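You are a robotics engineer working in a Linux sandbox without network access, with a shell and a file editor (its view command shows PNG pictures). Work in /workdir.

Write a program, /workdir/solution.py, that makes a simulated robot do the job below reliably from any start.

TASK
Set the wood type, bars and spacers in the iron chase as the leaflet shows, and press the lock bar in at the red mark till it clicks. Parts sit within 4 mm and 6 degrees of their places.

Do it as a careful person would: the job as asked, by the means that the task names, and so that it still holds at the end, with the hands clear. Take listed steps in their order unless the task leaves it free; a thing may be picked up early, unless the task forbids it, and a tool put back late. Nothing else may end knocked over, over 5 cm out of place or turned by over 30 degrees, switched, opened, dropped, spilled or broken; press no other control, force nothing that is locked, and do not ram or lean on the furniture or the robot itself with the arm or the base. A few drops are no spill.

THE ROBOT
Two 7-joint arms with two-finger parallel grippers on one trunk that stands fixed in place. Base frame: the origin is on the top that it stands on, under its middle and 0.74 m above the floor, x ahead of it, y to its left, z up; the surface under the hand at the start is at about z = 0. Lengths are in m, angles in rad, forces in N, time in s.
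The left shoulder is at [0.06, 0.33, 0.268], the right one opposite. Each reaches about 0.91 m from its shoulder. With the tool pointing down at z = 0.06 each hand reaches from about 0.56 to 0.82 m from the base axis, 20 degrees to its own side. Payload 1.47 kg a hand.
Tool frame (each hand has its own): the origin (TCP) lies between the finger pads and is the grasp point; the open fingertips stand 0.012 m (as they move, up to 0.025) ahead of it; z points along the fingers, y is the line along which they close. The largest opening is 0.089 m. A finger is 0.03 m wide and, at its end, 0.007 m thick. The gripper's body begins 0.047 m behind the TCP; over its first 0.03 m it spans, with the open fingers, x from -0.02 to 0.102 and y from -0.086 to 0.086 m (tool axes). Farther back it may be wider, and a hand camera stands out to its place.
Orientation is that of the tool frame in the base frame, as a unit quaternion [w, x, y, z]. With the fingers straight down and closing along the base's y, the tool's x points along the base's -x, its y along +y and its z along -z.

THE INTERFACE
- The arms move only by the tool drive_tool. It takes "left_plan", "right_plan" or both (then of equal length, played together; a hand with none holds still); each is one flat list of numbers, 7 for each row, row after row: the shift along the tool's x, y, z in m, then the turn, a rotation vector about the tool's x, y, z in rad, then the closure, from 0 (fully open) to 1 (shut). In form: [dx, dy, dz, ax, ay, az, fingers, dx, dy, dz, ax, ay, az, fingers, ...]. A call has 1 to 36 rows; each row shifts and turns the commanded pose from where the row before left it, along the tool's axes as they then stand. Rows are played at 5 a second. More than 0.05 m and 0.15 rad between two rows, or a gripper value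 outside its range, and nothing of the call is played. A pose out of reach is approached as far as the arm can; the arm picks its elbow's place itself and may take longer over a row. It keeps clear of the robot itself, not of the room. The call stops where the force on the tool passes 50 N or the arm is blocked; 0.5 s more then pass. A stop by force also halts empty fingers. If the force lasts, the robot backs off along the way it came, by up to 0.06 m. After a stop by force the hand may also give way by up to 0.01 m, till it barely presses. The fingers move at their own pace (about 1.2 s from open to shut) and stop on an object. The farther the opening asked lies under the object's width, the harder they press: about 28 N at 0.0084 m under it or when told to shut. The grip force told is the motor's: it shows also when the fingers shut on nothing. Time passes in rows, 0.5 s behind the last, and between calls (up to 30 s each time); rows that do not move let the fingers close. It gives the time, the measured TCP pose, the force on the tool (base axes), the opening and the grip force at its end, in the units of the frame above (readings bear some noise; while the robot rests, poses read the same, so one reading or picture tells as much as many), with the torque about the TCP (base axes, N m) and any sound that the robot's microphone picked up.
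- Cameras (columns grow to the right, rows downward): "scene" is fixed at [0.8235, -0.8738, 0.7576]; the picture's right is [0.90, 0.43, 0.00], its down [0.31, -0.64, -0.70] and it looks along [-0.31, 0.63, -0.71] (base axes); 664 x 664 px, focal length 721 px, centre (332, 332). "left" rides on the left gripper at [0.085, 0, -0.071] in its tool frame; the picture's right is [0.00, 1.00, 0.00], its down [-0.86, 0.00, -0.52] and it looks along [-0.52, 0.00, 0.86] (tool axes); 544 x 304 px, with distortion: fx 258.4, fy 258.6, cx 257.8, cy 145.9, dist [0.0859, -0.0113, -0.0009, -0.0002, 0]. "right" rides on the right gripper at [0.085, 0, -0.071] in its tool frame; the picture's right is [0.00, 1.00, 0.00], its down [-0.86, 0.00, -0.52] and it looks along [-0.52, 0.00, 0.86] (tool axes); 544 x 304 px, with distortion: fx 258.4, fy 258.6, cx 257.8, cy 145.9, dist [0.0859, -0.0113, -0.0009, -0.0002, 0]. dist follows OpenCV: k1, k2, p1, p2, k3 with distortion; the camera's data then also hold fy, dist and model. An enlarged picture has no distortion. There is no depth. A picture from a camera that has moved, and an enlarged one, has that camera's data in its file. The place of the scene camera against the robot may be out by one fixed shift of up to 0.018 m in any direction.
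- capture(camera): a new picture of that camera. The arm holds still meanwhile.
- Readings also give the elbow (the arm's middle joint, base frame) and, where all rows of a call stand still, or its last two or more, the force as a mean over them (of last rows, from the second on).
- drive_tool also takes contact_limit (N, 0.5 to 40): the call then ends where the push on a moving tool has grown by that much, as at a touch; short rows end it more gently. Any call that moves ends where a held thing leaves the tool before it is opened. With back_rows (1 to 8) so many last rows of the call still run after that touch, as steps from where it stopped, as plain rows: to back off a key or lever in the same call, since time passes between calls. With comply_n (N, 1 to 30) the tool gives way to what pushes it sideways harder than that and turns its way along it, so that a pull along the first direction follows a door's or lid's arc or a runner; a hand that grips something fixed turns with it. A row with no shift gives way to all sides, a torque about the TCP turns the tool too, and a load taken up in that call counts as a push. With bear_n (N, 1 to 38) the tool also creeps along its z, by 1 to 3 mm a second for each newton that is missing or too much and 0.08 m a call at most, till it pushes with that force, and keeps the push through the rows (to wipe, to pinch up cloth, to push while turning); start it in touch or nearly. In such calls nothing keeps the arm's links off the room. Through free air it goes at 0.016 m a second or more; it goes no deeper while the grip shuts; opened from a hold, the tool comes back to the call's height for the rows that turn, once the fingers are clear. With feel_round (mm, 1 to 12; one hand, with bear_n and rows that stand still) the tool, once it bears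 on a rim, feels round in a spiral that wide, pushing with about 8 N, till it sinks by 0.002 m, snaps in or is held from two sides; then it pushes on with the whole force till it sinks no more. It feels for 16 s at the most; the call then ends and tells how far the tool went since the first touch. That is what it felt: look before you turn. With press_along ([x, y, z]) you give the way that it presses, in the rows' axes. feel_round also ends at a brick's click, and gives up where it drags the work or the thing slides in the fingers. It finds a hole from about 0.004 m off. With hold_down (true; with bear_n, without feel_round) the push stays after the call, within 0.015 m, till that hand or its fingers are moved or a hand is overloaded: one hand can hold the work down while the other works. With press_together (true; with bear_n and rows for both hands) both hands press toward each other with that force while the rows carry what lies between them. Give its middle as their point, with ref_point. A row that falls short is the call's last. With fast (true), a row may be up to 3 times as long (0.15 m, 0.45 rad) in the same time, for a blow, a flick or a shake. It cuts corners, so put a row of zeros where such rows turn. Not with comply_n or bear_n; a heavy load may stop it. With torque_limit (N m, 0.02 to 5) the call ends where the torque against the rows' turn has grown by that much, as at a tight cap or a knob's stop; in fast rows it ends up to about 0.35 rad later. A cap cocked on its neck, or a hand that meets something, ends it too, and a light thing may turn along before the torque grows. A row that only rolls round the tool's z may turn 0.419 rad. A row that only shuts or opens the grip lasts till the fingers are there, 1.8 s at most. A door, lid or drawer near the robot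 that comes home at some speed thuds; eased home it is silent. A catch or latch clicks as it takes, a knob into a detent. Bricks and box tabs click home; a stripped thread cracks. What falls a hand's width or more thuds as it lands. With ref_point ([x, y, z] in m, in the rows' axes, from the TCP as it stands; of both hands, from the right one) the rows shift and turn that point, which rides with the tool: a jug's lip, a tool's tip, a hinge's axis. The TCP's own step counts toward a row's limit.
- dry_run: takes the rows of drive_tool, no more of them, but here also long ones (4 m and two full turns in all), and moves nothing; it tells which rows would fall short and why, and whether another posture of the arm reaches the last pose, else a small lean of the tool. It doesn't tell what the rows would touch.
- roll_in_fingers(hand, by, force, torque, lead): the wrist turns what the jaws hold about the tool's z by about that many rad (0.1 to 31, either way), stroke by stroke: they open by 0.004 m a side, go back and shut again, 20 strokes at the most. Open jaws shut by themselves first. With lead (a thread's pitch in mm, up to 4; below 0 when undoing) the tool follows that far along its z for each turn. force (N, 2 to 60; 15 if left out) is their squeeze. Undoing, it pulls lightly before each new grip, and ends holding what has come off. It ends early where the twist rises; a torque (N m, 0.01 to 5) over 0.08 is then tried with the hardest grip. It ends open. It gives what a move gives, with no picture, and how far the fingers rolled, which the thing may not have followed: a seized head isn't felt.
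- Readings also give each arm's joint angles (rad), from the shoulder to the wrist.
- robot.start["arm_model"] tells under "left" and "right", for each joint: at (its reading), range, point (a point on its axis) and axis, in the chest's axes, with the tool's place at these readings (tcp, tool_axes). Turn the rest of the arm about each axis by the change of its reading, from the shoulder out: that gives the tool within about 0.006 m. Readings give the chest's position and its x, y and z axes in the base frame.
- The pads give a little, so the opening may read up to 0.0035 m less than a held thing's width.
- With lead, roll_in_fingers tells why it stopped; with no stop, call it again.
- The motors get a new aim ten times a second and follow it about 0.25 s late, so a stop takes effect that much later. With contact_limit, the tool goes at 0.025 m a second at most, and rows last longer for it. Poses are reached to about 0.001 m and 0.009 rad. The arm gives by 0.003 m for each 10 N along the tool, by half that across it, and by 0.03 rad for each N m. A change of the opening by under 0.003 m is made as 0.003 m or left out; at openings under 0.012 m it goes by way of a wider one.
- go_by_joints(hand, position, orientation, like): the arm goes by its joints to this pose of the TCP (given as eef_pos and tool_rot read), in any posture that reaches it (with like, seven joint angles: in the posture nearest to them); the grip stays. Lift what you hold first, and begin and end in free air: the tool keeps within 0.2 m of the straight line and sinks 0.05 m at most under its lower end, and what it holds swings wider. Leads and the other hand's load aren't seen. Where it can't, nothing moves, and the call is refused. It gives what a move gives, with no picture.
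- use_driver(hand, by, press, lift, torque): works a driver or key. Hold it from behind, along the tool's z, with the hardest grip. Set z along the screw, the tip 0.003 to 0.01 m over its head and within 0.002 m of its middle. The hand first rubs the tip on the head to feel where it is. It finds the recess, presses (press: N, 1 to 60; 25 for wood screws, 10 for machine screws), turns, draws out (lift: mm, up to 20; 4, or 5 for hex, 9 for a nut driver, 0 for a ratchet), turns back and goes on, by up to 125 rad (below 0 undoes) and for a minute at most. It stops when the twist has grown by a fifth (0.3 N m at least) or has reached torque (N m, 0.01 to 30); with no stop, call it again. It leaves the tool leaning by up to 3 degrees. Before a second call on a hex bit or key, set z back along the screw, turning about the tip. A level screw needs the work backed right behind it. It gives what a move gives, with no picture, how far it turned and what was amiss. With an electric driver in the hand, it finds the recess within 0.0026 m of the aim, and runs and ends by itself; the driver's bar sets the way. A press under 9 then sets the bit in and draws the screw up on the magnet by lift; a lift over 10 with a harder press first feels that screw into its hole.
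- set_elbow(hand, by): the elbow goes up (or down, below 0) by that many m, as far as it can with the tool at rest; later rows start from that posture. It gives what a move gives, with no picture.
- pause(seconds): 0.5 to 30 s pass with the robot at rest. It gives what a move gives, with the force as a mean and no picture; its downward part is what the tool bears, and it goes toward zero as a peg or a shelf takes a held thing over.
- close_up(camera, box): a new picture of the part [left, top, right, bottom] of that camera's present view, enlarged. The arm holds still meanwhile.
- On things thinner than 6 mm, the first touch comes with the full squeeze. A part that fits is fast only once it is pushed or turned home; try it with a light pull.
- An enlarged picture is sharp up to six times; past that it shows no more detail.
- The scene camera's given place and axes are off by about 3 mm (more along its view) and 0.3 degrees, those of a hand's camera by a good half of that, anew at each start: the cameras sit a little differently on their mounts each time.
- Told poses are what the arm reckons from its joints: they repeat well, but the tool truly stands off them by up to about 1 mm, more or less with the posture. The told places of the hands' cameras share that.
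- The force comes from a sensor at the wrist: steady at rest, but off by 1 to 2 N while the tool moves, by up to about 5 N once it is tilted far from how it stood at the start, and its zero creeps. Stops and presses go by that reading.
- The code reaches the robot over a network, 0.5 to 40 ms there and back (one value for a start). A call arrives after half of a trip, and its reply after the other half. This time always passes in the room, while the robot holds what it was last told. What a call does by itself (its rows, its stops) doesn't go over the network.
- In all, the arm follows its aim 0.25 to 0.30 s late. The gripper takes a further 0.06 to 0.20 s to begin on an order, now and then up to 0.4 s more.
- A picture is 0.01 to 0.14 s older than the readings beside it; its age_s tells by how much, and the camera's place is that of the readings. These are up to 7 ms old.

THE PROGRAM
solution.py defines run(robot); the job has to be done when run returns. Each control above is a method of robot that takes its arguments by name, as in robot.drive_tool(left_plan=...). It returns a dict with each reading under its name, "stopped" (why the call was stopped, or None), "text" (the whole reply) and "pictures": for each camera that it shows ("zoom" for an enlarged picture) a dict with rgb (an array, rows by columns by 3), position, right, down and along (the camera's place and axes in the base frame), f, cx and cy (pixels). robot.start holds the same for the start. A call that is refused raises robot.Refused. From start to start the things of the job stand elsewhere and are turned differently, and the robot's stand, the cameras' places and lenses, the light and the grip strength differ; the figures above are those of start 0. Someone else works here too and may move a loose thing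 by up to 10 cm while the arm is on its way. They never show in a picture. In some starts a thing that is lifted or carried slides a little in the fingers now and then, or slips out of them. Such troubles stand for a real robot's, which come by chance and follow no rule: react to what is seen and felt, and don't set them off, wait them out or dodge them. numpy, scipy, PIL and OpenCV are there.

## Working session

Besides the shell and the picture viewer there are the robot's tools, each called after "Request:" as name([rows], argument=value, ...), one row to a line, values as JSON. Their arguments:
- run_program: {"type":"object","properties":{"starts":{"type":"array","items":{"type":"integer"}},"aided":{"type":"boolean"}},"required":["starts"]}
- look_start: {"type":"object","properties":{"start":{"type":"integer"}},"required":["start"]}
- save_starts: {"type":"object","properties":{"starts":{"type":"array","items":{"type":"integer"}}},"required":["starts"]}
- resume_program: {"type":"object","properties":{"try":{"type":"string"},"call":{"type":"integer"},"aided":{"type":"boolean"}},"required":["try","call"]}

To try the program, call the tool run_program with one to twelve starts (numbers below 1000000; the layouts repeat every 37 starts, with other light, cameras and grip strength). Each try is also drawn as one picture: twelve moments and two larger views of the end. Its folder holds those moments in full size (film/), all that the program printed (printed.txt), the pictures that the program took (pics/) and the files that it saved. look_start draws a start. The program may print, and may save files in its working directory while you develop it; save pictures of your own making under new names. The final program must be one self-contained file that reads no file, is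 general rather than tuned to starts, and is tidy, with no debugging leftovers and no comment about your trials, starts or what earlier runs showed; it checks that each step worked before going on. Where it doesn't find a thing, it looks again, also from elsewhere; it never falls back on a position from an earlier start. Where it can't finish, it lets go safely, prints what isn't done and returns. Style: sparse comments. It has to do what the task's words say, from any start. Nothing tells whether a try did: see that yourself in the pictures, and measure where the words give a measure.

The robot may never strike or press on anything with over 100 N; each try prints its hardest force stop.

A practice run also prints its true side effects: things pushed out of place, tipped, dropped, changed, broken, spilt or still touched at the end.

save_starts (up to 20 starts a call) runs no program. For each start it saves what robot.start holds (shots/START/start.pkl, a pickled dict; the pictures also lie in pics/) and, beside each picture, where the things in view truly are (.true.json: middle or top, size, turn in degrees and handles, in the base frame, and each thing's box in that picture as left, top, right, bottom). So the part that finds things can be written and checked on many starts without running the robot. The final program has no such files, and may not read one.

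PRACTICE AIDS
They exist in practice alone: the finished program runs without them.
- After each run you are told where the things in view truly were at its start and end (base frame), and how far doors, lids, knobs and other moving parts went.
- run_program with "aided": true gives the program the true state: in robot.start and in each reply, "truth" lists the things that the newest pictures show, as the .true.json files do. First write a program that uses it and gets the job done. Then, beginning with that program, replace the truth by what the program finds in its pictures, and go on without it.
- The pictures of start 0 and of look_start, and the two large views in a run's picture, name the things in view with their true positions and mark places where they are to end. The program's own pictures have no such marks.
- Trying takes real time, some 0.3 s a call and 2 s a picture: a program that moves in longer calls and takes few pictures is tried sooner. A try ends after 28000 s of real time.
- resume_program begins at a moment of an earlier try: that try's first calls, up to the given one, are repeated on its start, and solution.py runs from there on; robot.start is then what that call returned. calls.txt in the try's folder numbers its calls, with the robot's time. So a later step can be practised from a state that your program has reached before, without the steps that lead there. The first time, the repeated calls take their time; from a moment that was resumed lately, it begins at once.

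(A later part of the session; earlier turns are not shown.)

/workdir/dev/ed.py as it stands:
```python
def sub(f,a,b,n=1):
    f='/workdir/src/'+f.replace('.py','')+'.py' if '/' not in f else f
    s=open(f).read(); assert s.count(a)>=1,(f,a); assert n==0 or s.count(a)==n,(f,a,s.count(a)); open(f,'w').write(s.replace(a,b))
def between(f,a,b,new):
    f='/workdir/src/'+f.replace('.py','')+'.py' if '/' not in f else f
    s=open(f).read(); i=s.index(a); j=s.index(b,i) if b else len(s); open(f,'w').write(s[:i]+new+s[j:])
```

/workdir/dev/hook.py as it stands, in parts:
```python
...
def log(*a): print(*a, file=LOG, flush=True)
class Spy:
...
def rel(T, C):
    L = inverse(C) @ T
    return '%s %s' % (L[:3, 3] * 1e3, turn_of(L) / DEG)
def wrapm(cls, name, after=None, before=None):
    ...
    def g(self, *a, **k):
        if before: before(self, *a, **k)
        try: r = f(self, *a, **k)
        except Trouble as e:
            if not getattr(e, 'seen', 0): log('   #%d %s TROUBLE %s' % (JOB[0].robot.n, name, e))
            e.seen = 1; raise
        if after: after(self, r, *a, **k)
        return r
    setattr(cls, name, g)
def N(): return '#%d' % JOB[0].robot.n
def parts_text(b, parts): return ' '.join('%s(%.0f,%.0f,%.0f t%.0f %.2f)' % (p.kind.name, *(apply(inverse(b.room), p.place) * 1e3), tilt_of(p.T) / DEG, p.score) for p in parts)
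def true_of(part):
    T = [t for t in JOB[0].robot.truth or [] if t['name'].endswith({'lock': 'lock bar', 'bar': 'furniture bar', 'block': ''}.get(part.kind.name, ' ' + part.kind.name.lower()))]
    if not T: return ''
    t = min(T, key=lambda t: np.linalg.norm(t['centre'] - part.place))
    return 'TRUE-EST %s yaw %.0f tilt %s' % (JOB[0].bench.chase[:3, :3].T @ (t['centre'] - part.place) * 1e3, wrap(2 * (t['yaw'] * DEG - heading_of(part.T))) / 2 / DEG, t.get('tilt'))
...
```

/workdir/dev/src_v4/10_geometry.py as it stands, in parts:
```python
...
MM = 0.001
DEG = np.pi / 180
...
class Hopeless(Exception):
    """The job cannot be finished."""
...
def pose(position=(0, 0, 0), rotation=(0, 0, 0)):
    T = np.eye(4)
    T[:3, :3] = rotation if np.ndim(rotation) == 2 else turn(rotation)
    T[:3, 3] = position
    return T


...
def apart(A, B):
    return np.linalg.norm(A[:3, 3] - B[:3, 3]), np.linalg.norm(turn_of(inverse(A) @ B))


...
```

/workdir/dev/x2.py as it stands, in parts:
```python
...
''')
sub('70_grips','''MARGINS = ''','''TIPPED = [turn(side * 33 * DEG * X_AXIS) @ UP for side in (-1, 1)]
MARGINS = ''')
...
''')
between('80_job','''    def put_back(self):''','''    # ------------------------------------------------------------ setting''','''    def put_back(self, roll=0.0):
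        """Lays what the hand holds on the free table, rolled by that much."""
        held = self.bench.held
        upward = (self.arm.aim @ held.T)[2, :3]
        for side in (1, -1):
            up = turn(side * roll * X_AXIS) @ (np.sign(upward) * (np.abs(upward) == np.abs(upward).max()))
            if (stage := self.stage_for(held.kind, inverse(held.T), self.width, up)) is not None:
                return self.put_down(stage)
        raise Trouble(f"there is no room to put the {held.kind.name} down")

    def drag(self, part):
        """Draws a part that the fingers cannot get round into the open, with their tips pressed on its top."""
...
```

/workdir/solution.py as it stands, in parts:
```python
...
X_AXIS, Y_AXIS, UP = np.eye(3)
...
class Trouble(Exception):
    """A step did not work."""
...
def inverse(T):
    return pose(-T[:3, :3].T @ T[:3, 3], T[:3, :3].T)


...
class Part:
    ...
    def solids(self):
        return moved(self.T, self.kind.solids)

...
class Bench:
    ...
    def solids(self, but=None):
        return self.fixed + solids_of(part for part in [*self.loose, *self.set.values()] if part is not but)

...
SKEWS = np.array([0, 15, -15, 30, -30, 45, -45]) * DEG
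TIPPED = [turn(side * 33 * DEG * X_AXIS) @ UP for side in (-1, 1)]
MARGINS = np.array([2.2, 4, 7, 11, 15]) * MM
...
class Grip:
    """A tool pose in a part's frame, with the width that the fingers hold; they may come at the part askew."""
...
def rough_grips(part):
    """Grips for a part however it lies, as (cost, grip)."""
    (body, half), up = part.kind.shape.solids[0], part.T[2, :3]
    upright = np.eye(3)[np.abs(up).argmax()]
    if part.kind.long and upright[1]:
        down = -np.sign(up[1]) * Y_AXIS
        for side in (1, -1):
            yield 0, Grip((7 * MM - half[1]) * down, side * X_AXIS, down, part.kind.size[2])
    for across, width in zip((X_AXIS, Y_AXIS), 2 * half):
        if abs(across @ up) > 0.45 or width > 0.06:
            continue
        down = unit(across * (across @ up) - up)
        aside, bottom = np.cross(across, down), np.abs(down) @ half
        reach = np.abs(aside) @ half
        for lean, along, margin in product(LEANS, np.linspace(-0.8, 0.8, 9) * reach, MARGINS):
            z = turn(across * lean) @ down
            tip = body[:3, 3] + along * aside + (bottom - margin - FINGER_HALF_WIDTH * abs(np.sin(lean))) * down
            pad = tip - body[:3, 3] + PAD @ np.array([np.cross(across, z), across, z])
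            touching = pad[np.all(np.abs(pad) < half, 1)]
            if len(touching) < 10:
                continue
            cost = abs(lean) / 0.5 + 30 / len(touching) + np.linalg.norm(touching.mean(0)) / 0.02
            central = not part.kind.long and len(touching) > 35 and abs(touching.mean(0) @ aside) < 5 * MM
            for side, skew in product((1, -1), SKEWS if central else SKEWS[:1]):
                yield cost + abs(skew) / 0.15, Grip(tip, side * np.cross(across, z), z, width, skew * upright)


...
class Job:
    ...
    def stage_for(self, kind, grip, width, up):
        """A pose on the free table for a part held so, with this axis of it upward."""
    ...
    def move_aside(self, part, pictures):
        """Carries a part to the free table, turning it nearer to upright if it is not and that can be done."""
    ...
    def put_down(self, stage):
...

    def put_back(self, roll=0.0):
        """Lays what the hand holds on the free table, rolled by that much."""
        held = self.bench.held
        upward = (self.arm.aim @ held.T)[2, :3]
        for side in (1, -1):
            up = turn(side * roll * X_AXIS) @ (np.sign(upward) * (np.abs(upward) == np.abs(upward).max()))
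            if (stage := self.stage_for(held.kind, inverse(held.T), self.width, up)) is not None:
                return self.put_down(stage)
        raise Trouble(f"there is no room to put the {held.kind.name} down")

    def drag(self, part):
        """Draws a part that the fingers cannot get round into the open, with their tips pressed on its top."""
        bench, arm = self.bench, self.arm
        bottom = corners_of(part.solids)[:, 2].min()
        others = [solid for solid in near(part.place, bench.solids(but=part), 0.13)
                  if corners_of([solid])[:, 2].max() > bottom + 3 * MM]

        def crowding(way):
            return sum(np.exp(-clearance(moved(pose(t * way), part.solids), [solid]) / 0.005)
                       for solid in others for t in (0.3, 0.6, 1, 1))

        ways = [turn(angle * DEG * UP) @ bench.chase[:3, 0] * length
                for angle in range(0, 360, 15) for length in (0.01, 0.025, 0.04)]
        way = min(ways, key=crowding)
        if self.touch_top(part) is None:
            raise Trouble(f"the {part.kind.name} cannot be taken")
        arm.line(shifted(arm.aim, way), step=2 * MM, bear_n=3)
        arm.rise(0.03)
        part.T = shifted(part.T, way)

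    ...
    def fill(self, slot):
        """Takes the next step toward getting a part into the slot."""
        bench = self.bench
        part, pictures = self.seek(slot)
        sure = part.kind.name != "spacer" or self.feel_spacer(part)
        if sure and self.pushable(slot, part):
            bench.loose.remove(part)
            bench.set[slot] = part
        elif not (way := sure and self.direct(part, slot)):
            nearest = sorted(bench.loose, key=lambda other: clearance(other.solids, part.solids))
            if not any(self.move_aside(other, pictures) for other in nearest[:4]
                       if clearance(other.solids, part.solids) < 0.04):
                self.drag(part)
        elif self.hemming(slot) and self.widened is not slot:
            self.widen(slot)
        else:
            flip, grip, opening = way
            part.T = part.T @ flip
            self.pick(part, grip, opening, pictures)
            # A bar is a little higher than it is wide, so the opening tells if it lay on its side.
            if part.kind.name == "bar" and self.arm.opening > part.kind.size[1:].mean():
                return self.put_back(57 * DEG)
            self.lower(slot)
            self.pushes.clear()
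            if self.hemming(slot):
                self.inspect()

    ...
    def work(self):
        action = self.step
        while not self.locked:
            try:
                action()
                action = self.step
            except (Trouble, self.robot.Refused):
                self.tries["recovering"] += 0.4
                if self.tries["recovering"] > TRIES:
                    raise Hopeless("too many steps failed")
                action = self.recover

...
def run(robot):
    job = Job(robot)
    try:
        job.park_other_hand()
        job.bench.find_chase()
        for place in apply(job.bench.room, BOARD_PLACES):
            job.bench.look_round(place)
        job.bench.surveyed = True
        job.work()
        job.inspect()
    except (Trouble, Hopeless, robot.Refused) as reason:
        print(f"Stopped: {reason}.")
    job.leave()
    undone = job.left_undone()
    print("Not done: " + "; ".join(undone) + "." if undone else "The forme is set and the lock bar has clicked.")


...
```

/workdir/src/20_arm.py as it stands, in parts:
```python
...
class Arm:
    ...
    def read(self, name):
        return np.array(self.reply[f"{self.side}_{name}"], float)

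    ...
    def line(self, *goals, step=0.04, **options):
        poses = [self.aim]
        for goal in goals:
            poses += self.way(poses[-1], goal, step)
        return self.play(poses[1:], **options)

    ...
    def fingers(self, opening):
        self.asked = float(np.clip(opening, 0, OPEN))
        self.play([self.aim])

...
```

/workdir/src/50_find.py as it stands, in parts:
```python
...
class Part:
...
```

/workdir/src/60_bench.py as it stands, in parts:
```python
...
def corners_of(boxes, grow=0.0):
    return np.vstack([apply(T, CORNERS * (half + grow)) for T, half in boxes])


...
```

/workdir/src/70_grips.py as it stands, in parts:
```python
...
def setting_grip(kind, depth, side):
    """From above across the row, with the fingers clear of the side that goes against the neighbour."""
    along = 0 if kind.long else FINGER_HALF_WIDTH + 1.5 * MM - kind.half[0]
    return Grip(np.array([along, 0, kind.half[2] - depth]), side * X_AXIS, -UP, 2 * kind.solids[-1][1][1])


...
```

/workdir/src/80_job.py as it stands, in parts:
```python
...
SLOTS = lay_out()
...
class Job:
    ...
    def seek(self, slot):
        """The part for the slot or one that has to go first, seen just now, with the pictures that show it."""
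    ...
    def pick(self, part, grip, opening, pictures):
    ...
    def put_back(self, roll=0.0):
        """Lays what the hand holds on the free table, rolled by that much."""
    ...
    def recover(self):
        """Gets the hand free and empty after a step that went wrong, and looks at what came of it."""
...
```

```bash
cd /workdir; grep -v 'go_by\|drive' runs/024_start15/log.txt | head -44 | cut -c1-150
```

```text
#772 t=1370 SLOT 15 lock(244,-116,6 t0 0.79) loose 3 TRUE-EST [-0.8  0.7 -0.7] yaw 0 tilt 0
   #778 picked lock open 38 width 12.0 read 12.0 lean 0 TRUE-EST [-0.6  0.4 -0.7] yaw 0 tilt 0
   #782 released [  50.4 -244.4    0.6] [-60.   0.   0.]
   #782 staged [  50.  -245.     0.2] [-60.  -0.  -0.]
MEDDLED
#782 survey 3 bar(250,-245,-6 t0 1.00) O(299,43,7 t0 0.76) lock(50,-245,0 t60 1.00)
#786 t=1398 SLOT 14 bar(251,-244,-6 t0 0.96) loose 3 TRUE-EST [-1.1  0.5 -1.2] yaw -0 tilt 90
   #792 picked bar open 34 width 16.0 read 16.8 lean 0 TRUE-EST [-1.   0.8 -1.2] yaw -0 tilt 90
   #792 fill TROUBLE there is no room to put the bar down
   #797 released [ 250.5 -244.4   -5.6] [0.2 0.1 0.2]
   #797 staged [ 250.  -245.    -5.5] [0. 0. 0.]
#797 recovered
#801 t=1419 SLOT 14 bar(249,-245,-5 t0 0.92) loose 3 TRUE-EST [-0.7  0.2 -1.2] yaw -0 tilt 90
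   #807 picked bar open 34 width 16.0 read 16.8 lean 0 TRUE-EST [-1.1  0.2 -1.2] yaw -0 tilt 90
   #811 released [ 250.4 -245.    -1.2] [-56.9  -0.1   0. ]
   #811 staged [ 250.  -245.    -2.7] [-57.  -0.  -0.]
#815 t=1441 SLOT 14 bar(250,-258,-5 t0 0.94) loose 3 TRUE-EST [-0.6 -0.1 -1.2] yaw -0 tilt 90
   #821 picked bar open 34 width 16.0 read 16.8 lean 0 TRUE-EST [-0.6  0.1 -1.2] yaw -0 tilt 90
   #825 released [ 250.6 -245.    -1.8] [-57.1  -0.2   0.1]
   #825 staged [ 250.  -245.    -2.7] [-57.  -0.  -0.]
#829 t=1463 SLOT 14 bar(250,-256,-5 t0 0.93) loose 3 TRUE-EST [-0.8  0.6 -1.2] yaw -0 tilt 90
   #835 pick TROUBLE the bar slipped from the fingers
#840 round [ 250.8 -255.5    0.1] 3 O(299,43,7 t0 0.76) bar(251,-255,-5 t0 0.93) lock(50,-238,-3 t97 0.94)
#840 recovered
#844 t=1482 SLOT 14 bar(251,-255,-5 t0 0.96) loose 3 TRUE-EST [-0.6 -0.3 -1.2] yaw -0 tilt 90
   #850 picked bar open 34 width 16.0 read 16.8 lean 0 TRUE-EST [-0.8 -0.3 -1.2] yaw -0 tilt 90
   #854 released [ 250.4 -244.5   -1.8] [-56.7   0.1  -0.1]
   #854 staged [ 250.  -245.    -2.7] [-57.  -0.  -0.]
#858 t=1504 SLOT 14 bar(250,-256,-5 t0 0.87) loose 3 TRUE-EST [-0.7  1.1 -1.2] yaw 0 tilt 90
   #864 picked bar open 34 width 16.0 read 16.8 lean 0 TRUE-EST [-0.6  1.1 -1.2] yaw 0 tilt 90
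   #868 released [ 250.8 -244.4   -1.4] [-57.3   0.    0.2]
   #868 staged [ 250.  -245.    -2.7] [-57.  -0.  -0.]
#872 t=1527 SLOT 14 bar(250,-258,-5 t0 0.90) loose 3 TRUE-EST [-0.1  0.6 -1.2] yaw -0 tilt 90
   #878 picked bar open 34 width 16.0 read 17.3 lean 0 TRUE-EST [-0.5  0.7 -1.2] yaw -0 tilt 90
   #882 released [ 250.7 -244.1   -1. ] [-57.1  -0.2  -0. ]
   #882 staged [ 250.  -245.    -2.7] [-57.  -0.  -0.]
#886 t=1550 SLOT 14 bar(250,-257,-5 t0 0.90) loose 3 TRUE-EST [-0.9  0.3 -1.2] yaw -0 tilt 90
   #892 picked bar open 34 width 16.0 read 17.3 lean 0 TRUE-EST [-1.   0.3 -1.2] yaw -0 tilt 90
   #896 released [ 251.1 -244.7   -1.2] [-56.9  -0.2  -0.1]
   #896 staged [ 250.  -245.    -2.7] [-57.  -0.  -0.]
#900 t=1572 SLOT 14 bar(250,-256,-5 t0 0.93) loose 3 TRUE-EST [-0.9  0.1 -1.2] yaw 0 tilt 90
   #906 picked bar open 34 width 16.0 read 16.8 lean 0 TRUE-EST [-1.2  0.1 -1.2] yaw 0 tilt 90
   #910 released [ 250.3 -245.    -1.7] [-56.8  -0.    0. ]
   #910 staged [ 250.  -245.    -2.7] [-57.  -0.  -0.]
```

```bash
cd /workdir; grep -v 'go_by\|drive' runs/024_start15/log.txt | grep -A40 'SLOT 15' | tail -n +42 | grep -A14 -m1 'SLOT 15' | cut -c1-150;  grep -c 'staged' runs/024_start15/log.txt
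cat > dev/med_roll.py <<'E'
def meddle(j):
    b, arm = j.bench, j.arm; slot = SLOTS[14]
    for depth, roll, wider, way in [(6, 57, 4, None), (3.5, 57, 4, None), (3.5, 57, 4, (0, -0.02, -0.025)), (3.5, 52, 4, None), (3, 61, 3, None), (4, 57, 10, None)]:
        part, pics = j.seek(slot)
        log('VARIANT', depth, roll, wider, way)
        gs = [setting_grip(part.kind, depth * MM, side) for side in (1, -1)]
        grip = min(gs, key=lambda g: apart(part.T @ g.T, arm.aim)[1])
        try: j.pick(part, grip, 0.034, pics)
        except Trouble: j.recover(); continue
        def release():
            p = Part(b.held.kind, arm.measured @ b.held.T)
            log('   at', rel(p.T, b.room), arm.read('contact_force'))
            box = corners_of(p.solids)
            j.robot.close_up(camera='right', box=[100, 100, 444, 304]); log('   ', true_of(p))
            arm.fingers(arm.opening + wider * MM); b.held = None
            j.robot.close_up(camera='right', box=[100, 100, 444, 304]); log('   opened', arm.opening, arm.read('contact_force'), true_of(p), N())
            w = np.array(way or (0, -0.013, -0.025)); w[1] *= arm.aim[2, 1]
            arm.line(arm.aim @ pose(w), step=0.008 if way is None else 0.002)
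            j.robot.close_up(camera='right', box=[100, 100, 444, 304]); log('   left', true_of(p))
            return p
        j.release = release
        j.put_back(roll * DEG)
    raise Hopeless('test')
E
python3 dev/build.py 023_start15 766 dev/med_roll.py
```

```text
#1253 t=2139 SLOT 15 lock(51,-238,-4 t90 0.82) loose 1 TRUE-EST [-0.5  1.  -0.7] yaw -0 tilt 90
   #1259 picked lock open 40 width 22.0 read 18.7 lean 0 TRUE-EST [-0.1  0.2 -0.7] yaw -0 tilt 90
   #1260 put_down TROUBLE the hand was stopped on its way
#1265 round [  50.5 -237.     0.2] 1 lock(50,-235,-4 t90 0.79)
#1265 recovered
   #1265 nopush 10 left [1.2 0.6] opening 89
   #1265 nopush 11 left [1.2 0.6] opening 89
#1269 t=2160 SLOT 15 lock(49,-236,-2 t94 0.91) loose 1 TRUE-EST [ 0.1  1.1 -2.5] yaw -0 tilt 90
   #1275 picked lock open 40 width 22.0 read 22.1 lean 5 TRUE-EST [ 0.1  1.1 -2.4] yaw -0 tilt 90
   #1280 released [ 249.6 -245.5   -0. ] [32.8 -0.1 -0.1]
   #1280 staged [ 250.  -245.     0.7] [33.  0. -0.]
   #1280 nopush 10 left [1.2 0.6] opening 26
   #1280 nopush 11 left [1.2 0.6] opening 26
#1285 t=2197 SLOT 15 lock(250,-241,-3 t0 0.74) loose 1 TRUE-EST [-0.1  0.  -0.7] yaw -0 tilt 0
   #1291 picked lock open 38 width 12.0 read 12.0 lean 0 TRUE-EST [-0.5 -0.2 -0.7] yaw -0 tilt 0
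19
1996 lines
```

Request:
resume_program(try="023_start15", call=766, aided=true)

```text
start 15: the program ran to its end; ended at 1436 s after 48 calls; force stops 0; side effects: none; picture: runs/025_start15/film.png
truly, at the start (base frame, m): furniture bar middle [0.331, -0.178, 0.018], turned -45.0 degrees; blank spacer middle [0.704, -0.33, 0.018], turned -3.0 degrees; poster letter o middle [0.856, -0.484, 0.021], turned 92.0 degrees; poster letter p middle [0.404, -0.179, 0.021], turned 160.0 degrees; poster letter e middle [0.387, -0.029, 0.021], turned -47.0 degrees; poster letter n middle [0.76, -0.579, 0.021], turned 18.0 degrees; blank spacer middle [0.703, -0.43, 0.018], turned 24.0 degrees; furniture bar middle [0.656, -0.503, 0.018], turned -45.0 degrees; poster letter s middle [0.484, -0.147, 0.021], turned -82.0 degrees; poster letter t middle [0.655, -0.406, 0.021], turned -45.0 degrees; poster letter u middle [0.433, -0.086, 0.021], turned 161.0 degrees; poster letter d middle [0.757, -0.4, 0.021], turned -42.0 degrees; poster letter i middle [0.314, -0.041, 0.021], turned -2.0 degrees; poster letter o middle [0.38, -0.132, 0.021], turned -45.0 degrees; furniture bar middle [0.295, -0.214, 0.018], turned -45.0 degrees; lock bar middle [0.61, -0.569, 0.02], turned -13.0 degrees
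truly, at the end (base frame, m): furniture bar middle [0.348, -0.539, 0.009], turned 149.0 degrees; blank spacer middle [0.504, -0.24, 0.023], turned -45.0 degrees; poster letter o middle [0.76, -0.496, 0.021], turned 99.0 degrees; poster letter p middle [0.557, -0.293, 0.026], turned -45.0 degrees; poster letter e middle [0.539, -0.275, 0.026], turned -45.0 degrees; poster letter n middle [0.521, -0.257, 0.026], turned -45.0 degrees; blank spacer middle [0.593, -0.329, 0.023], turned -45.0 degrees; furniture bar middle [0.571, -0.264, 0.023], turned -45.0 degrees; poster letter s middle [0.547, -0.371, 0.026], turned -45.0 degrees; poster letter t middle [0.529, -0.352, 0.026], turned -45.0 degrees; poster letter u middle [0.51, -0.334, 0.026], turned -45.0 degrees; poster letter d middle [0.757, -0.4, 0.021], turned -42.0 degrees; poster letter i middle [0.314, -0.041, 0.021], turned -1.0 degrees; poster letter o middle [0.576, -0.312, 0.026], turned -45.0 degrees; furniture bar middle [0.528, -0.307, 0.023], turned -45.0 degrees; lock bar middle [0.61, -0.569, 0.02], turned -13.0 degrees
Stopped: the hand was stopped on its way.
Not done: the bar (part 15) is not in its place; the lock (part 16) is not in its place; the lock bar has not clicked.
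```

```bash
cd /workdir; grep -v 'go_by\|drive\|SLOT\|staged' runs/025_start15/log.txt | head -44 | cut -c1-150
```

```text
VARIANT 6 57 4 None
   #776 picked bar open 34 width 16.0 read 16.8 lean 0 TRUE-EST [-0.4  0.3 -1.2] yaw -0 tilt 90
   at [  49.7 -245.1   -1.5] [-57.    0.2   0.2] [0.1 1.3 1.7]
    TRUE-EST [-1.1  0.  -0.2] yaw -0 tilt 33
   opened 0.0208 [-0.7  0.6  3.8] TRUE-EST [-1.  -9.9 -5.2] yaw -0 tilt 90 #782
   left TRUE-EST [-1.  -9.9 -5.2] yaw -0 tilt 90
VARIANT 3.5 57 4 None
   #794 picked bar open 34 width 16.0 read 16.8 lean 0 TRUE-EST [-1.4  0.2 -1.2] yaw -0 tilt 90
   at [  50.4 -244.5   -3.2] [-57.1   0.    0.2] [0.6 1.3 1.2]
    TRUE-EST [0.4 0.1 0.4] yaw -0 tilt 147
   opened 0.0204 [-0.1  1.1  3.4] TRUE-EST [0.4 0.1 0.4] yaw -0 tilt 145 #800
   left 
VARIANT 3.5 57 4 (0, -0.02, -0.025)
   #812 picked bar open 34 width 16.0 read 16.1 lean 0 
   #813 put_down TROUBLE the hand was stopped on its way
real 74 s
```

```bash
cd /workdir/dev; python3 - <<'E'
from ed import *
sub('70_grips','Grip((7 * MM - half[1]) * down,','Grip((3.7 * MM - part.kind.solids[-1][1][1]) * down,')
sub('70_grips','side * 33 * DEG','side * 35 * DEG')
between('80_job','''    def put_back(self, roll''','''    def drag(self''','''    def put_back(self):
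        """Lays what the hand holds on the free table."""
        held = self.bench.held
        upward = (self.arm.aim @ held.T)[2, :3]
        up = np.sign(upward) * (np.abs(upward) == np.abs(upward).max())
        stage = self.stage_for(held.kind, inverse(held.T), self.width, up)
        if stage is None:
            raise Trouble(f"there is no room to put the {held.kind.name} down")
        self.put_down(stage)

''')
sub('80_job','''part.kind.size[1:].mean():
                return self.put_back(57 * DEG)
''','''part.kind.size[1:].mean() and self.tries[slot] < 12:
                self.put_back()
                bench.loose[-1].T = bench.loose[-1].T @ pose(rotation=np.pi / 2 * X_AXIS)
                return self.move_aside(bench.loose[-1], [])
''')
sub('80_job','''            except (Trouble, self.robot.Refused):
                self.tries''','''            except (Trouble, self.robot.Refused, ValueError, cv2.error):
                self.tries''')
sub('80_job','''    except (Trouble, Hopeless, robot.Refused) as reason:''','''    except Exception as reason:''')
s=open('hook.py').read()
s=s.replace("""            e.seen = 1; raise
""","""            e.seen = 1; raise
        except Exception as e:
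            if not getattr(e, 'seen', 0): log(traceback.format_exc()[-600:] if not isinstance(e, Hopeless) else 'HOPELESS %s' % e, 'Trace')
            e.seen = 1; raise
""")
open('hook.py','w').write(s)
E
cd ..; python3 dev/build.py; grep -n "chaos\|DROPS" solution.py | head -3
```

```text
1977 lines
```

Request:
run_program(starts=[51,52,38,40,44,47], aided=true)

```text
start 51: the program ran to its end; ended at 897 s after 530 calls; force stops 0; side effects: none; picture: runs/026_start51/film.png
truly, at the start (base frame, m): furniture bar middle [0.331, -0.178, 0.018], turned -45.0 degrees; blank spacer middle [0.694, -0.306, 0.018], turned -150.0 degrees; poster letter o middle [0.865, -0.481, 0.021], turned -156.0 degrees; poster letter p middle [0.414, -0.17, 0.021], turned -33.0 degrees; poster letter e middle [0.371, -0.02, 0.021], turned 95.0 degrees; poster letter n middle [0.771, -0.541, 0.021], turned -97.0 degrees; blank spacer middle [0.713, -0.452, 0.018], turned -24.0 degrees; furniture bar middle [0.656, -0.503, 0.018], turned -45.0 degrees; poster letter s middle [0.49, -0.135, 0.021], turned -44.0 degrees; poster letter t middle [0.645, -0.417, 0.021], turned -134.0 degrees; poster letter d middle [0.757, -0.4, 0.021], turned -42.0 degrees; poster letter i middle [0.332, -0.083, 0.021], turned -45.0 degrees; poster letter o middle [0.354, -0.127, 0.021], turned 177.0 degrees; furniture bar middle [0.295, -0.214, 0.018], turned -45.0 degrees; lock bar middle [0.581, -0.518, 0.02], turned -29.0 degrees; iron chase middle [0.52, -0.315, 0.019], turned -45.0 degrees
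truly, at the end (base frame, m): furniture bar middle [0.528, -0.307, 0.023], turned -45.0 degrees; blank spacer middle [0.504, -0.24, 0.023], turned -45.0 degrees; poster letter o middle [0.463, -0.285, 0.026], turned -45.0 degrees; poster letter p middle [0.557, -0.293, 0.026], turned -45.0 degrees; poster letter e middle [0.539, -0.275, 0.026], turned -45.0 degrees; poster letter n middle [0.521, -0.257, 0.026], turned 135.0 degrees; blank spacer middle [0.593, -0.329, 0.023], turned 135.0 degrees; furniture bar middle [0.571, -0.264, 0.023], turned -45.0 degrees; poster letter s middle [0.548, -0.37, 0.026], turned -45.0 degrees; poster letter t middle [0.53, -0.351, 0.026], turned -45.0 degrees; poster letter u middle [0.511, -0.333, 0.026], turned -45.0 degrees; poster letter d middle [0.492, -0.314, 0.026], turned -45.0 degrees; poster letter i middle [0.478, -0.3, 0.026], turned -45.0 degrees; poster letter o middle [0.576, -0.312, 0.026], turned 135.0 degrees; furniture bar middle [0.485, -0.35, 0.023], turned -45.0 degrees; lock bar middle [0.47, -0.364, 0.025], turned -45.0 degrees
The forme is set and the lock bar has clicked.

start 52: the program ran to its end; ended at 1007 s after 586 calls; force stops 0; side effects: none; picture: runs/026_start52/film.png
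truly, at the start (base frame, m): furniture bar middle [0.331, -0.178, 0.018], turned -45.0 degrees; blank spacer middle [0.704, -0.33, 0.018], turned -3.0 degrees; poster letter o middle [0.856, -0.484, 0.021], turned 92.0 degrees; poster letter p middle [0.404, -0.179, 0.021], turned 160.0 degrees; poster letter e middle [0.387, -0.029, 0.021], turned -47.0 degrees; poster letter n middle [0.76, -0.579, 0.021], turned 18.0 degrees; blank spacer middle [0.703, -0.43, 0.018], turned 24.0 degrees; furniture bar middle [0.656, -0.503, 0.018], turned -45.0 degrees; poster letter s middle [0.484, -0.147, 0.021], turned -82.0 degrees; poster letter t middle [0.655, -0.406, 0.021], turned -45.0 degrees; poster letter u middle [0.433, -0.086, 0.021], turned 161.0 degrees; poster letter d middle [0.757, -0.4, 0.021], turned -42.0 degrees; poster letter i middle [0.314, -0.041, 0.021], turned -2.0 degrees; poster letter o middle [0.38, -0.132, 0.021], turned -45.0 degrees; furniture bar middle [0.295, -0.214, 0.018], turned -45.0 degrees; lock bar middle [0.61, -0.569, 0.02], turned -13.0 degrees
truly, at the end (base frame, m): furniture bar middle [0.528, -0.307, 0.023], turned -45.0 degrees; blank spacer middle [0.504, -0.24, 0.023], turned -45.0 degrees; poster letter o middle [0.463, -0.285, 0.026], turned -45.0 degrees; poster letter p middle [0.557, -0.292, 0.026], turned -45.0 degrees; poster letter e middle [0.539, -0.275, 0.026], turned -45.0 degrees; poster letter n middle [0.521, -0.257, 0.026], turned -45.0 degrees; blank spacer middle [0.593, -0.329, 0.023], turned -45.0 degrees; furniture bar middle [0.571, -0.263, 0.023], turned -45.0 degrees; poster letter s middle [0.548, -0.37, 0.026], turned -45.0 degrees; poster letter t middle [0.53, -0.352, 0.026], turned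 -45.0 degrees; poster letter u middle [0.511, -0.333, 0.026], turned -45.0 degrees; poster letter d middle [0.492, -0.314, 0.026], turned -45.0 degrees; poster letter i middle [0.478, -0.3, 0.026], turned -45.0 degrees; poster letter o middle [0.576, -0.311, 0.026], turned 135.0 degrees; furniture bar middle [0.485, -0.35, 0.023], turned 135.0 degrees; lock bar middle [0.47, -0.364, 0.025], turned -45.0 degrees
The forme is set and the lock bar has clicked.

start 38: the program ran to its end; ended at 1062 s after 596 calls; force stops 0; side effects: none; picture: runs/026_start38/film.png
truly, at the start (base frame, m): furniture bar middle [0.366, -0.214, 0.018], turned -45.0 degrees; blank spacer middle [0.745, -0.387, 0.018], turned -47.0 degrees; poster letter o middle [0.841, -0.483, 0.021], turned -53.0 degrees; poster letter p middle [0.464, -0.215, 0.021], turned -45.0 degrees; poster letter e middle [0.375, -0.042, 0.021], turned 91.0 degrees; poster letter n middle [0.815, -0.541, 0.021], turned -152.0 degrees; blank spacer middle [0.738, -0.489, 0.018], turned -39.0 degrees; furniture bar middle [0.692, -0.539, 0.018], turned -45.0 degrees; poster letter s middle [0.497, -0.121, 0.021], turned 171.0 degrees; poster letter t middle [0.69, -0.441, 0.021], turned -45.0 degrees; poster letter u middle [0.441, -0.083, 0.021], turned 176.0 degrees; poster letter d middle [0.793, -0.435, 0.021], turned -42.0 degrees; poster letter i middle [0.392, -0.133, 0.021], turned -59.0 degrees; poster letter o middle [0.416, -0.167, 0.021], turned -45.0 degrees; furniture bar middle [0.32, -0.269, 0.018], turned -77.0 degrees; lock bar middle [0.648, -0.628, 0.018], turned -67.0 degrees
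truly, at the end (base frame, m): furniture bar middle [0.607, -0.299, 0.023], turned -45.0 degrees; blank spacer middle [0.54, -0.275, 0.023], turned 135.0 degrees; poster letter o middle [0.499, -0.321, 0.026], turned -45.0 degrees; poster letter p middle [0.592, -0.328, 0.026], turned -45.0 degrees; poster letter e middle [0.574, -0.31, 0.026], turned -45.0 degrees; poster letter n middle [0.557, -0.292, 0.026], turned -45.0 degrees; blank spacer middle [0.629, -0.365, 0.023], turned -45.0 degrees; furniture bar middle [0.52, -0.385, 0.023], turned -45.0 degrees; poster letter s middle [0.584, -0.406, 0.026], turned -45.0 degrees; poster letter t middle [0.565, -0.387, 0.026], turned -45.0 degrees; poster letter u middle [0.547, -0.369, 0.026], turned -45.0 degrees; poster letter d middle [0.528, -0.35, 0.026], turned -45.0 degrees; poster letter i middle [0.514, -0.336, 0.026], turned -45.0 degrees; poster letter o middle [0.611, -0.347, 0.026], turned 135.0 degrees; furniture bar middle [0.563, -0.342, 0.023], turned 135.0 degrees; lock bar middle [0.506, -0.4, 0.025], turned -45.0 degrees
The forme is set and the lock bar has clicked.

start 40: the program ran to its end; ended at 877 s after 531 calls; force stops 0; side effects: none; picture: runs/026_start40/film.png
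truly, at the start (base frame, m): furniture bar middle [0.331, -0.178, 0.018], turned -45.0 degrees; blank spacer middle [0.683, -0.331, 0.018], turned 141.0 degrees; poster letter o middle [0.834, -0.537, 0.021], turned -135.0 degrees; poster letter p middle [0.429, -0.18, 0.021], turned -45.0 degrees; poster letter e middle [0.401, -0.019, 0.021], turned -92.0 degrees; poster letter n middle [0.771, -0.495, 0.021], turned -117.0 degrees; blank spacer middle [0.703, -0.454, 0.018], turned -39.0 degrees; furniture bar middle [0.656, -0.503, 0.018], turned -45.0 degrees; poster letter s middle [0.503, -0.143, 0.021], turned -172.0 degrees; poster letter t middle [0.655, -0.406, 0.021], turned -45.0 degrees; poster letter d middle [0.757, -0.4, 0.021], turned -42.0 degrees; poster letter i middle [0.332, -0.083, 0.021], turned -45.0 degrees; poster letter o middle [0.38, -0.132, 0.021], turned -45.0 degrees; furniture bar middle [0.295, -0.214, 0.018], turned -45.0 degrees; lock bar middle [0.624, -0.569, 0.02], turned -64.0 degrees; iron chase middle [0.52, -0.315, 0.019], turned -45.0 degrees
truly, at the end (base frame, m): furniture bar middle [0.528, -0.307, 0.023], turned -45.0 degrees; blank spacer middle [0.504, -0.24, 0.023], turned 135.0 degrees; poster letter o middle [0.463, -0.285, 0.026], turned 135.0 degrees; poster letter p middle [0.557, -0.293, 0.026], turned -45.0 degrees; poster letter e middle [0.539, -0.275, 0.026], turned -45.0 degrees; poster letter n middle [0.521, -0.257, 0.026], turned 135.0 degrees; blank spacer middle [0.593, -0.329, 0.023], turned 135.0 degrees; furniture bar middle [0.571, -0.264, 0.023], turned -45.0 degrees; poster letter s middle [0.548, -0.37, 0.026], turned -45.0 degrees; poster letter t middle [0.529, -0.352, 0.026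], turned -45.0 degrees; poster letter u middle [0.511, -0.333, 0.026], turned -45.0 degrees; poster letter d middle [0.492, -0.315, 0.026], turned -45.0 degrees; poster letter i middle [0.477, -0.3, 0.026], turned -45.0 degrees; poster letter o middle [0.576, -0.312, 0.026], turned -45.0 degrees; furniture bar middle [0.484, -0.35, 0.023], turned 135.0 degrees; lock bar middle [0.47, -0.364, 0.025], turned -45.0 degrees
The forme is set and the lock bar has clicked.

start 44: the program ran to its end; ended at 1032 s after 604 calls; force stops 0; side effects: none; picture: runs/026_start44/film.png
truly, at the start (base frame, m): furniture bar middle [0.293, -0.155, 0.018], turned 137.0 degrees; blank spacer middle [0.682, -0.325, 0.018], turned 161.0 degrees; poster letter o middle [0.88, -0.456, 0.02], turned -5.0 degrees; poster letter p middle [0.436, -0.214, 0.021], turned 165.0 degrees; poster letter e middle [0.315, -0.04, 0.021], turned 130.0 degrees; poster letter n middle [0.751, -0.502, 0.021], turned -44.0 degrees; blank spacer middle [0.707, -0.471, 0.018], turned 68.0 degrees; furniture bar middle [0.641, -0.472, 0.018], turned -40.0 degrees; poster letter s middle [0.494, -0.155, 0.021], turned 45.0 degrees; poster letter t middle [0.655, -0.406, 0.021], turned -45.0 degrees; poster letter u middle [0.373, -0.054, 0.021], turned 47.0 degrees; poster letter d middle [0.757, -0.4, 0.021], turned -42.0 degrees; poster letter i middle [0.332, -0.083, 0.021], turned -45.0 degrees; poster letter o middle [0.358, -0.137, 0.021], turned 125.0 degrees; furniture bar middle [0.295, -0.214, 0.018], turned -45.0 degrees; lock bar middle [0.59, -0.564, 0.019], turned -173.0 degrees
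truly, at the end (base frame, m): furniture bar middle [0.484, -0.35, 0.023], turned -45.0 degrees; blank spacer middle [0.504, -0.24, 0.023], turned -45.0 degrees; poster letter o middle [0.576, -0.312, 0.026], turned -45.0 degrees; poster letter p middle [0.557, -0.293, 0.026], turned -45.0 degrees; poster letter e middle [0.539, -0.275, 0.026], turned -45.0 degrees; poster letter n middle [0.521, -0.257, 0.026], turned -45.0 degrees; blank spacer middle [0.593, -0.329, 0.023], turned 135.0 degrees; furniture bar middle [0.571, -0.264, 0.023], turned -45.0 degrees; poster letter s middle [0.548, -0.371, 0.026], turned -45.0 degrees; poster letter t middle [0.53, -0.352, 0.026], turned -45.0 degrees; poster letter u middle [0.511, -0.334, 0.026], turned -45.0 degrees; poster letter d middle [0.492, -0.314, 0.026], turned -45.0 degrees; poster letter i middle [0.478, -0.3, 0.026], turned 135.0 degrees; poster letter o middle [0.463, -0.285, 0.026], turned 135.0 degrees; furniture bar middle [0.528, -0.307, 0.023], turned 135.0 degrees; lock bar middle [0.47, -0.364, 0.025], turned 135.0 degrees
The forme is set and the lock bar has clicked.

start 47: the program ran to its end; ended at 967 s after 547 calls; force stops 0; side effects: none; picture: runs/026_start47/film.png
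truly, at the start (base frame, m): furniture bar middle [0.296, -0.214, 0.018], turned -45.0 degrees; blank spacer middle [0.674, -0.387, 0.018], turned -47.0 degrees; poster letter o middle [0.778, -0.475, 0.021], turned -158.0 degrees; poster letter p middle [0.387, -0.239, 0.021], turned 103.0 degrees; poster letter e middle [0.284, -0.071, 0.021], turned 167.0 degrees; poster letter n middle [0.724, -0.559, 0.021], turned 142.0 degrees; blank spacer middle [0.668, -0.489, 0.018], turned -39.0 degrees; furniture bar middle [0.621, -0.539, 0.018], turned -45.0 degrees; poster letter s middle [0.429, -0.184, 0.021], turned 179.0 degrees; poster letter t middle [0.619, -0.441, 0.021], turned -45.0 degrees; poster letter u middle [0.409, -0.112, 0.021], turned 87.0 degrees; poster letter d middle [0.722, -0.435, 0.021], turned -42.0 degrees; poster letter i middle [0.302, -0.145, 0.021], turned -52.0 degrees; poster letter o middle [0.345, -0.167, 0.021], turned -45.0 degrees; furniture bar middle [0.24, -0.278, 0.017], turned 168.0 degrees; lock bar middle [0.585, -0.575, 0.02], turned -45.0 degrees
truly, at the end (base frame, m): furniture bar middle [0.492, -0.342, 0.023], turned 135.0 degrees; blank spacer middle [0.469, -0.275, 0.023], turned 135.0 degrees; poster letter o middle [0.541, -0.347, 0.026], turned -45.0 degrees; poster letter p middle [0.522, -0.328, 0.026], turned -45.0 degrees; poster letter e middle [0.504, -0.31, 0.026], turned -45.0 degrees; poster letter n middle [0.486, -0.292, 0.026], turned 135.0 degrees; blank spacer middle [0.558, -0.364, 0.023], turned -45.0 degrees; furniture bar middle [0.536, -0.299, 0.023], turned -45.0 degrees; poster letter s middle [0.513, -0.406, 0.026], turned -45.0 degrees; poster letter t middle [0.494, -0.387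, 0.026], turned -45.0 degrees; poster letter u middle [0.476, -0.369, 0.026], turned -45.0 degrees; poster letter d middle [0.457, -0.349, 0.026], turned -45.0 degrees; poster letter i middle [0.442, -0.335, 0.026], turned -45.0 degrees; poster letter o middle [0.428, -0.32, 0.026], turned -45.0 degrees; furniture bar middle [0.449, -0.386, 0.023], turned 135.0 degrees; lock bar middle [0.435, -0.4, 0.025], turned -45.0 degrees
The forme is set and the lock bar has clicked.
```

```bash
cd /workdir; cat > dev/ev.sh <<'E'
#!/bin/bash
# events of runs: ev.sh PREFIX [width]
for d in /workdir/runs/$1*; do echo "== $(basename $d) $(grep real $d/log.txt)"; grep -hE 'CHAOS [dt]|TROUBLE|STRAY|hunt|dragged|Trace|HOPELESS|left the tool|REFUSED' $d/log.txt | sed 's/inspect \([0-9/]*\).*STRAY/\1 STRAY/; s/TRUE-EST//; s/  */ /g' | cut -c1-${2:-110}; done
E
chmod +x dev/ev.sh; dev/ev.sh 026; grep -h 'touched spacer' runs/026*/log.txt | awk '{printf "%s ", $4}'
```

```text
== 026_start38 real 1139 s
 #45 pick TROUBLE the bar is no longer where it was
 #237 hunt spacer 4.0s spacer(257,-103,9 t5 0.47) [-29.8 134.6 -5.7] yaw -62 tilt 0
 #237 hunt O 7.0s O(297,109,7 t0 0.77) [-0.8 -0.9 -0. ] yaw -1 tilt 0
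 #241 hunt spacer 4.3s spacer(230,-96,3 t0 0.54) [ -3. 127.5 -0. ] yaw -61 tilt 0
 #265 hunt O 5.6s O(297,109,7 t0 0.82) [-0.9 -0.6 -0. ] yaw 0 tilt 0
== 026_start40 real 907 s
 #145 hunt U 21.2s O(-356,-28,7 t0 0.61) [127.6 58.7 -0.1] yaw -54 tilt 0
== 026_start44 real 1093 s
 #132 pick TROUBLE the E is no longer where it was
 #350 drive row 5 (right hand): the held thing left the tool [-0.7, 0.6, 0.1]
 #350 lower TROUBLE the hand was stopped on its way
 #556 lower TROUBLE the lock met something in the chase
== 026_start47 real 1097 s
== 026_start51 real 899 s
== 026_start52 real 1085 s
 #400 drive row 8 (right hand): the held thing left the tool [0.5, -0.3, -0.2]
 #400 lower TROUBLE the hand was stopped on its way
-0.1 -0.1 -0.2 -0.2 -0.0 -0.2 -0.0 0.3 -0.0 -0.2 -0.0 -0.3 -0.2 
```

```bash
cd /workdir; grep -B16 -A22 '#556 lower' runs/026_start44/log.txt | grep -v go_by | cut -c1-200; sed -n '/#237 hunt sp/,/SLOT 7/p' runs/026_start38/log.txt | cut -c1-120 | head -20
```

```text
#483 t=842 SLOT 13 S(-131,95,7 t0 0.84) loose 3 TRUE-EST [-0.9 -0.1  0.5] yaw 0 tilt 0
   #489 picked S open 58 width 45.0 read 44.8 lean 0 TRUE-EST [-1.1 -0.5  0.5] yaw 1 tilt 0
   #492 held [0. 0. 0.] [0. 0. 0.] 0.94 TRUE-EST [-1.1  0.6 -0.6] yaw 0 tilt 0
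   #498 released [ -1.2 -11.3   1.4] [ 0.  -0.1 -0.2]
   #504 pushed 13 back [-1.2  0.9] opening 0
   #508 inspect 14/14 ba(-0.3,1.4,-0.0|0.56) S(-0.9,0.6,-0.4|0.94) TRUE-EST [-1.2  0.5  0.4] yaw 1 tilt 0 
#512 t=889 SLOT 14 bar(-273,-47,4 t0 0.90) loose 2 TRUE-EST [-0.7 -0.3  0.5] yaw 1 tilt 0
   #518 picked bar open 34 width 16.0 read 15.9 lean 0 TRUE-EST [-0.9 -0.2  0.5] yaw 0 tilt 0
   #520 held [0. 0. 0.] [0. 0. 0.] 0.82 TRUE-EST [0.3 0.3 0.1] yaw -0 tilt 1
   #527 released [ -0.9 -10.4   4.1] [ 0.2  0.3 -0.1]
   #533 pushed 14 back [-0.9  1.3] opening 33
   #537 inspect 15/15 ba(-0.3,1.4,-0.0|0.54) ba(0.1,1.8,-0.1|0.90) TRUE-EST [-1.   0.2  0.3] yaw 0 tilt 0 
#541 t=934 SLOT 15 lock(226,-127,5 t8 0.77) loose 1 TRUE-EST [-0.9  1.4  0.2] yaw -0 tilt 7
   #547 picked lock open 38 width 12.0 read 11.9 lean 7 TRUE-EST [-0.8  1.4  0.3] yaw -0 tilt 7
   #549 held [0. 0. 0.] [0. 0. 0.] 0.80 TRUE-EST [-0.4  0.3  0.3] yaw -0 tilt 1
      #556 drive cont=4.0 row 3 touch  [0.8, -1.2, -1.3]
   #556 lower TROUBLE the lock met something in the chase
      #560 drive cont=3.0 row 14 touch  [-1.2, 1.0, 1.5]
   #562 released [ 250.9 -244.    -3.5] [ 0.  -0.1 -0.1]
   #562 staged [ 250. -245.   -3.] [0. 0. 0.]
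   #566 inspect 15/15 ba(-0.3,1.4,-0.0|0.50) ba(0.3,1.8,-0.0|0.86) TRUE-EST [-1.3 -0.   0.3] yaw 0 tilt 0 
#566 recovered
#571 t=980 SLOT 15 lock(250,-245,-3 t0 0.72) loose 1 TRUE-EST [-0.9  1.6 -0. ] yaw 0 tilt 0
   #577 picked lock open 38 width 12.0 read 11.9 lean 0 TRUE-EST [-0.7  1.2 -0. ] yaw 0 tilt 0
   #579 held [0. 0. 0.] [0. 0. 0.] 0.79 TRUE-EST [-0.5  0.9 -0.1] yaw -0 tilt 0
      #584 drive cont=3.0 row 6 touch  [-0.2, -0.1, -0.1]
   #588 released [-0.2  0.2  1.6] [ 0.  -0.1 -0.1]
   #592 inspect 16/16 ba(0.5,0.7,0.1|0.95) sp(-0.8,0.8,-0.1|0.96) N(-1.2,0.9,-0.0|0.93) E(-1.4,0.7,0.0|0.92) P(-1.6,0.6,0.1|0.93) O(-1.9,0.8,-0.2|0.88) sp(-1.8,0.8,0.1|0.97) ba(-0.3,1.4,-0.0|0.50) O(-
      #595 drive cont=3.0 row 23 touch  [-0.8, 0.8, 2.1]
   #595 touched lock -0.7 TRUE-EST [-0.6  0.2 -1.1] yaw 0 tilt 0
      #596 drive bear=10   [-3.1, 1.0, 10.0]
      #597 drive bear=18   [-6.7, 1.5, 17.4]
      #598 drive bear=25  ['heard: snap'] [-10.0, 2.0, 24.7]
   #603 inspect 16/16 ba(0.6,0.7,-0.0|0.95) sp(-0.7,0.9,0.2|0.98) N(-1.0,1.1,-0.0|0.93) E(-1.2,0.7,-0.1|0.93) P(-1.5,0.6,-0.1|0.93) O(-1.8,0.7,-0.4|0.89) sp(-1.7,0.7,-0.0|0.97) ba(-0.3,1.4,-0.0|0.47) 
real 1093 s
   #237 hunt spacer 4.0s spacer(257,-103,9 t5 0.47) TRUE-EST [-29.8 134.6  -5.7] yaw -62 tilt 0
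   #237 hunt O 7.0s O(297,109,7 t0 0.77) TRUE-EST [-0.8 -0.9 -0. ] yaw -1 tilt 0
   #241 hunt spacer 4.3s spacer(230,-96,3 t0 0.54) TRUE-EST [ -3.  127.5  -0. ] yaw -61 tilt 0
#249 round [-0.4  0.2  0. ] 9 bar(-223,-109,3 t0 0.78) bar(310,-26,4 t0 0.77) U(-269,109,7 t0 0.81) S(-203,122,7 t0 0.86
#253 round [-0.4  0.2 30. ] 9 bar(-223,-109,3 t0 0.78) bar(310,-26,4 t0 0.77) U(-269,109,7 t0 0.81) S(-203,122,7 t0 0.86
#257 round [-170.   15.    0.] 9 bar(-223,-109,3 t0 0.78) bar(310,-26,4 t0 0.77) U(-269,109,7 t0 0.81) I(-269,39,7 t0 0.
#261 round [170.  15.   0.] 10 bar(-223,-109,3 t0 0.78) bar(310,-26,4 t0 0.77) U(-269,109,7 t0 0.81) I(-269,39,7 t0 0.89
   #265 hunt O 5.6s O(297,109,7 t0 0.82) TRUE-EST [-0.9 -0.6 -0. ] yaw 0 tilt 0
#265 t=508 SLOT 6 spacer(228,31,4 t0 0.75) loose 10 TRUE-EST [-0.9  0.  -0. ] yaw 0 tilt 0
      #268 drive cont=3.0 row 24 touch  [0.2, 0.0, 0.7]
   #268 touched spacer -0.1 TRUE-EST [-0.9  0.  -0. ] yaw 0 tilt 0
   #275 picked spacer open 63 width 45.0 read 44.8 lean 0 TRUE-EST [-0.2  0.1 -0. ] yaw -0 tilt 0
   #277 held [0. 0. 0.] [0. 0. 0.] 0.99 TRUE-EST [-0.1  0.2  0.1] yaw -0 tilt 1
   #283 released [ -1.4 -10.3   2.1] [ 0.2 -0.2  0. ]
   #289 pushed 6 back [-1.4  1.2] opening 0
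      #291 go_by    [-0.1, 0.5, 0.2]
   #294 inspect 7/7 sp(-0.5,1.0,-0.3|0.95) TRUE-EST [-0.8 -0.2 -0.1] yaw 0 tilt 0 
#298 t=575 SLOT 7 bar(-223,-108,3 t0 0.84) loose 9 TRUE-EST [-0.9 -0.6 -0. ] yaw 0 tilt 0
```

```bash
cd /workdir; python3 dev/build.py chaos 7 0 2
```

```text
2026 lines
```

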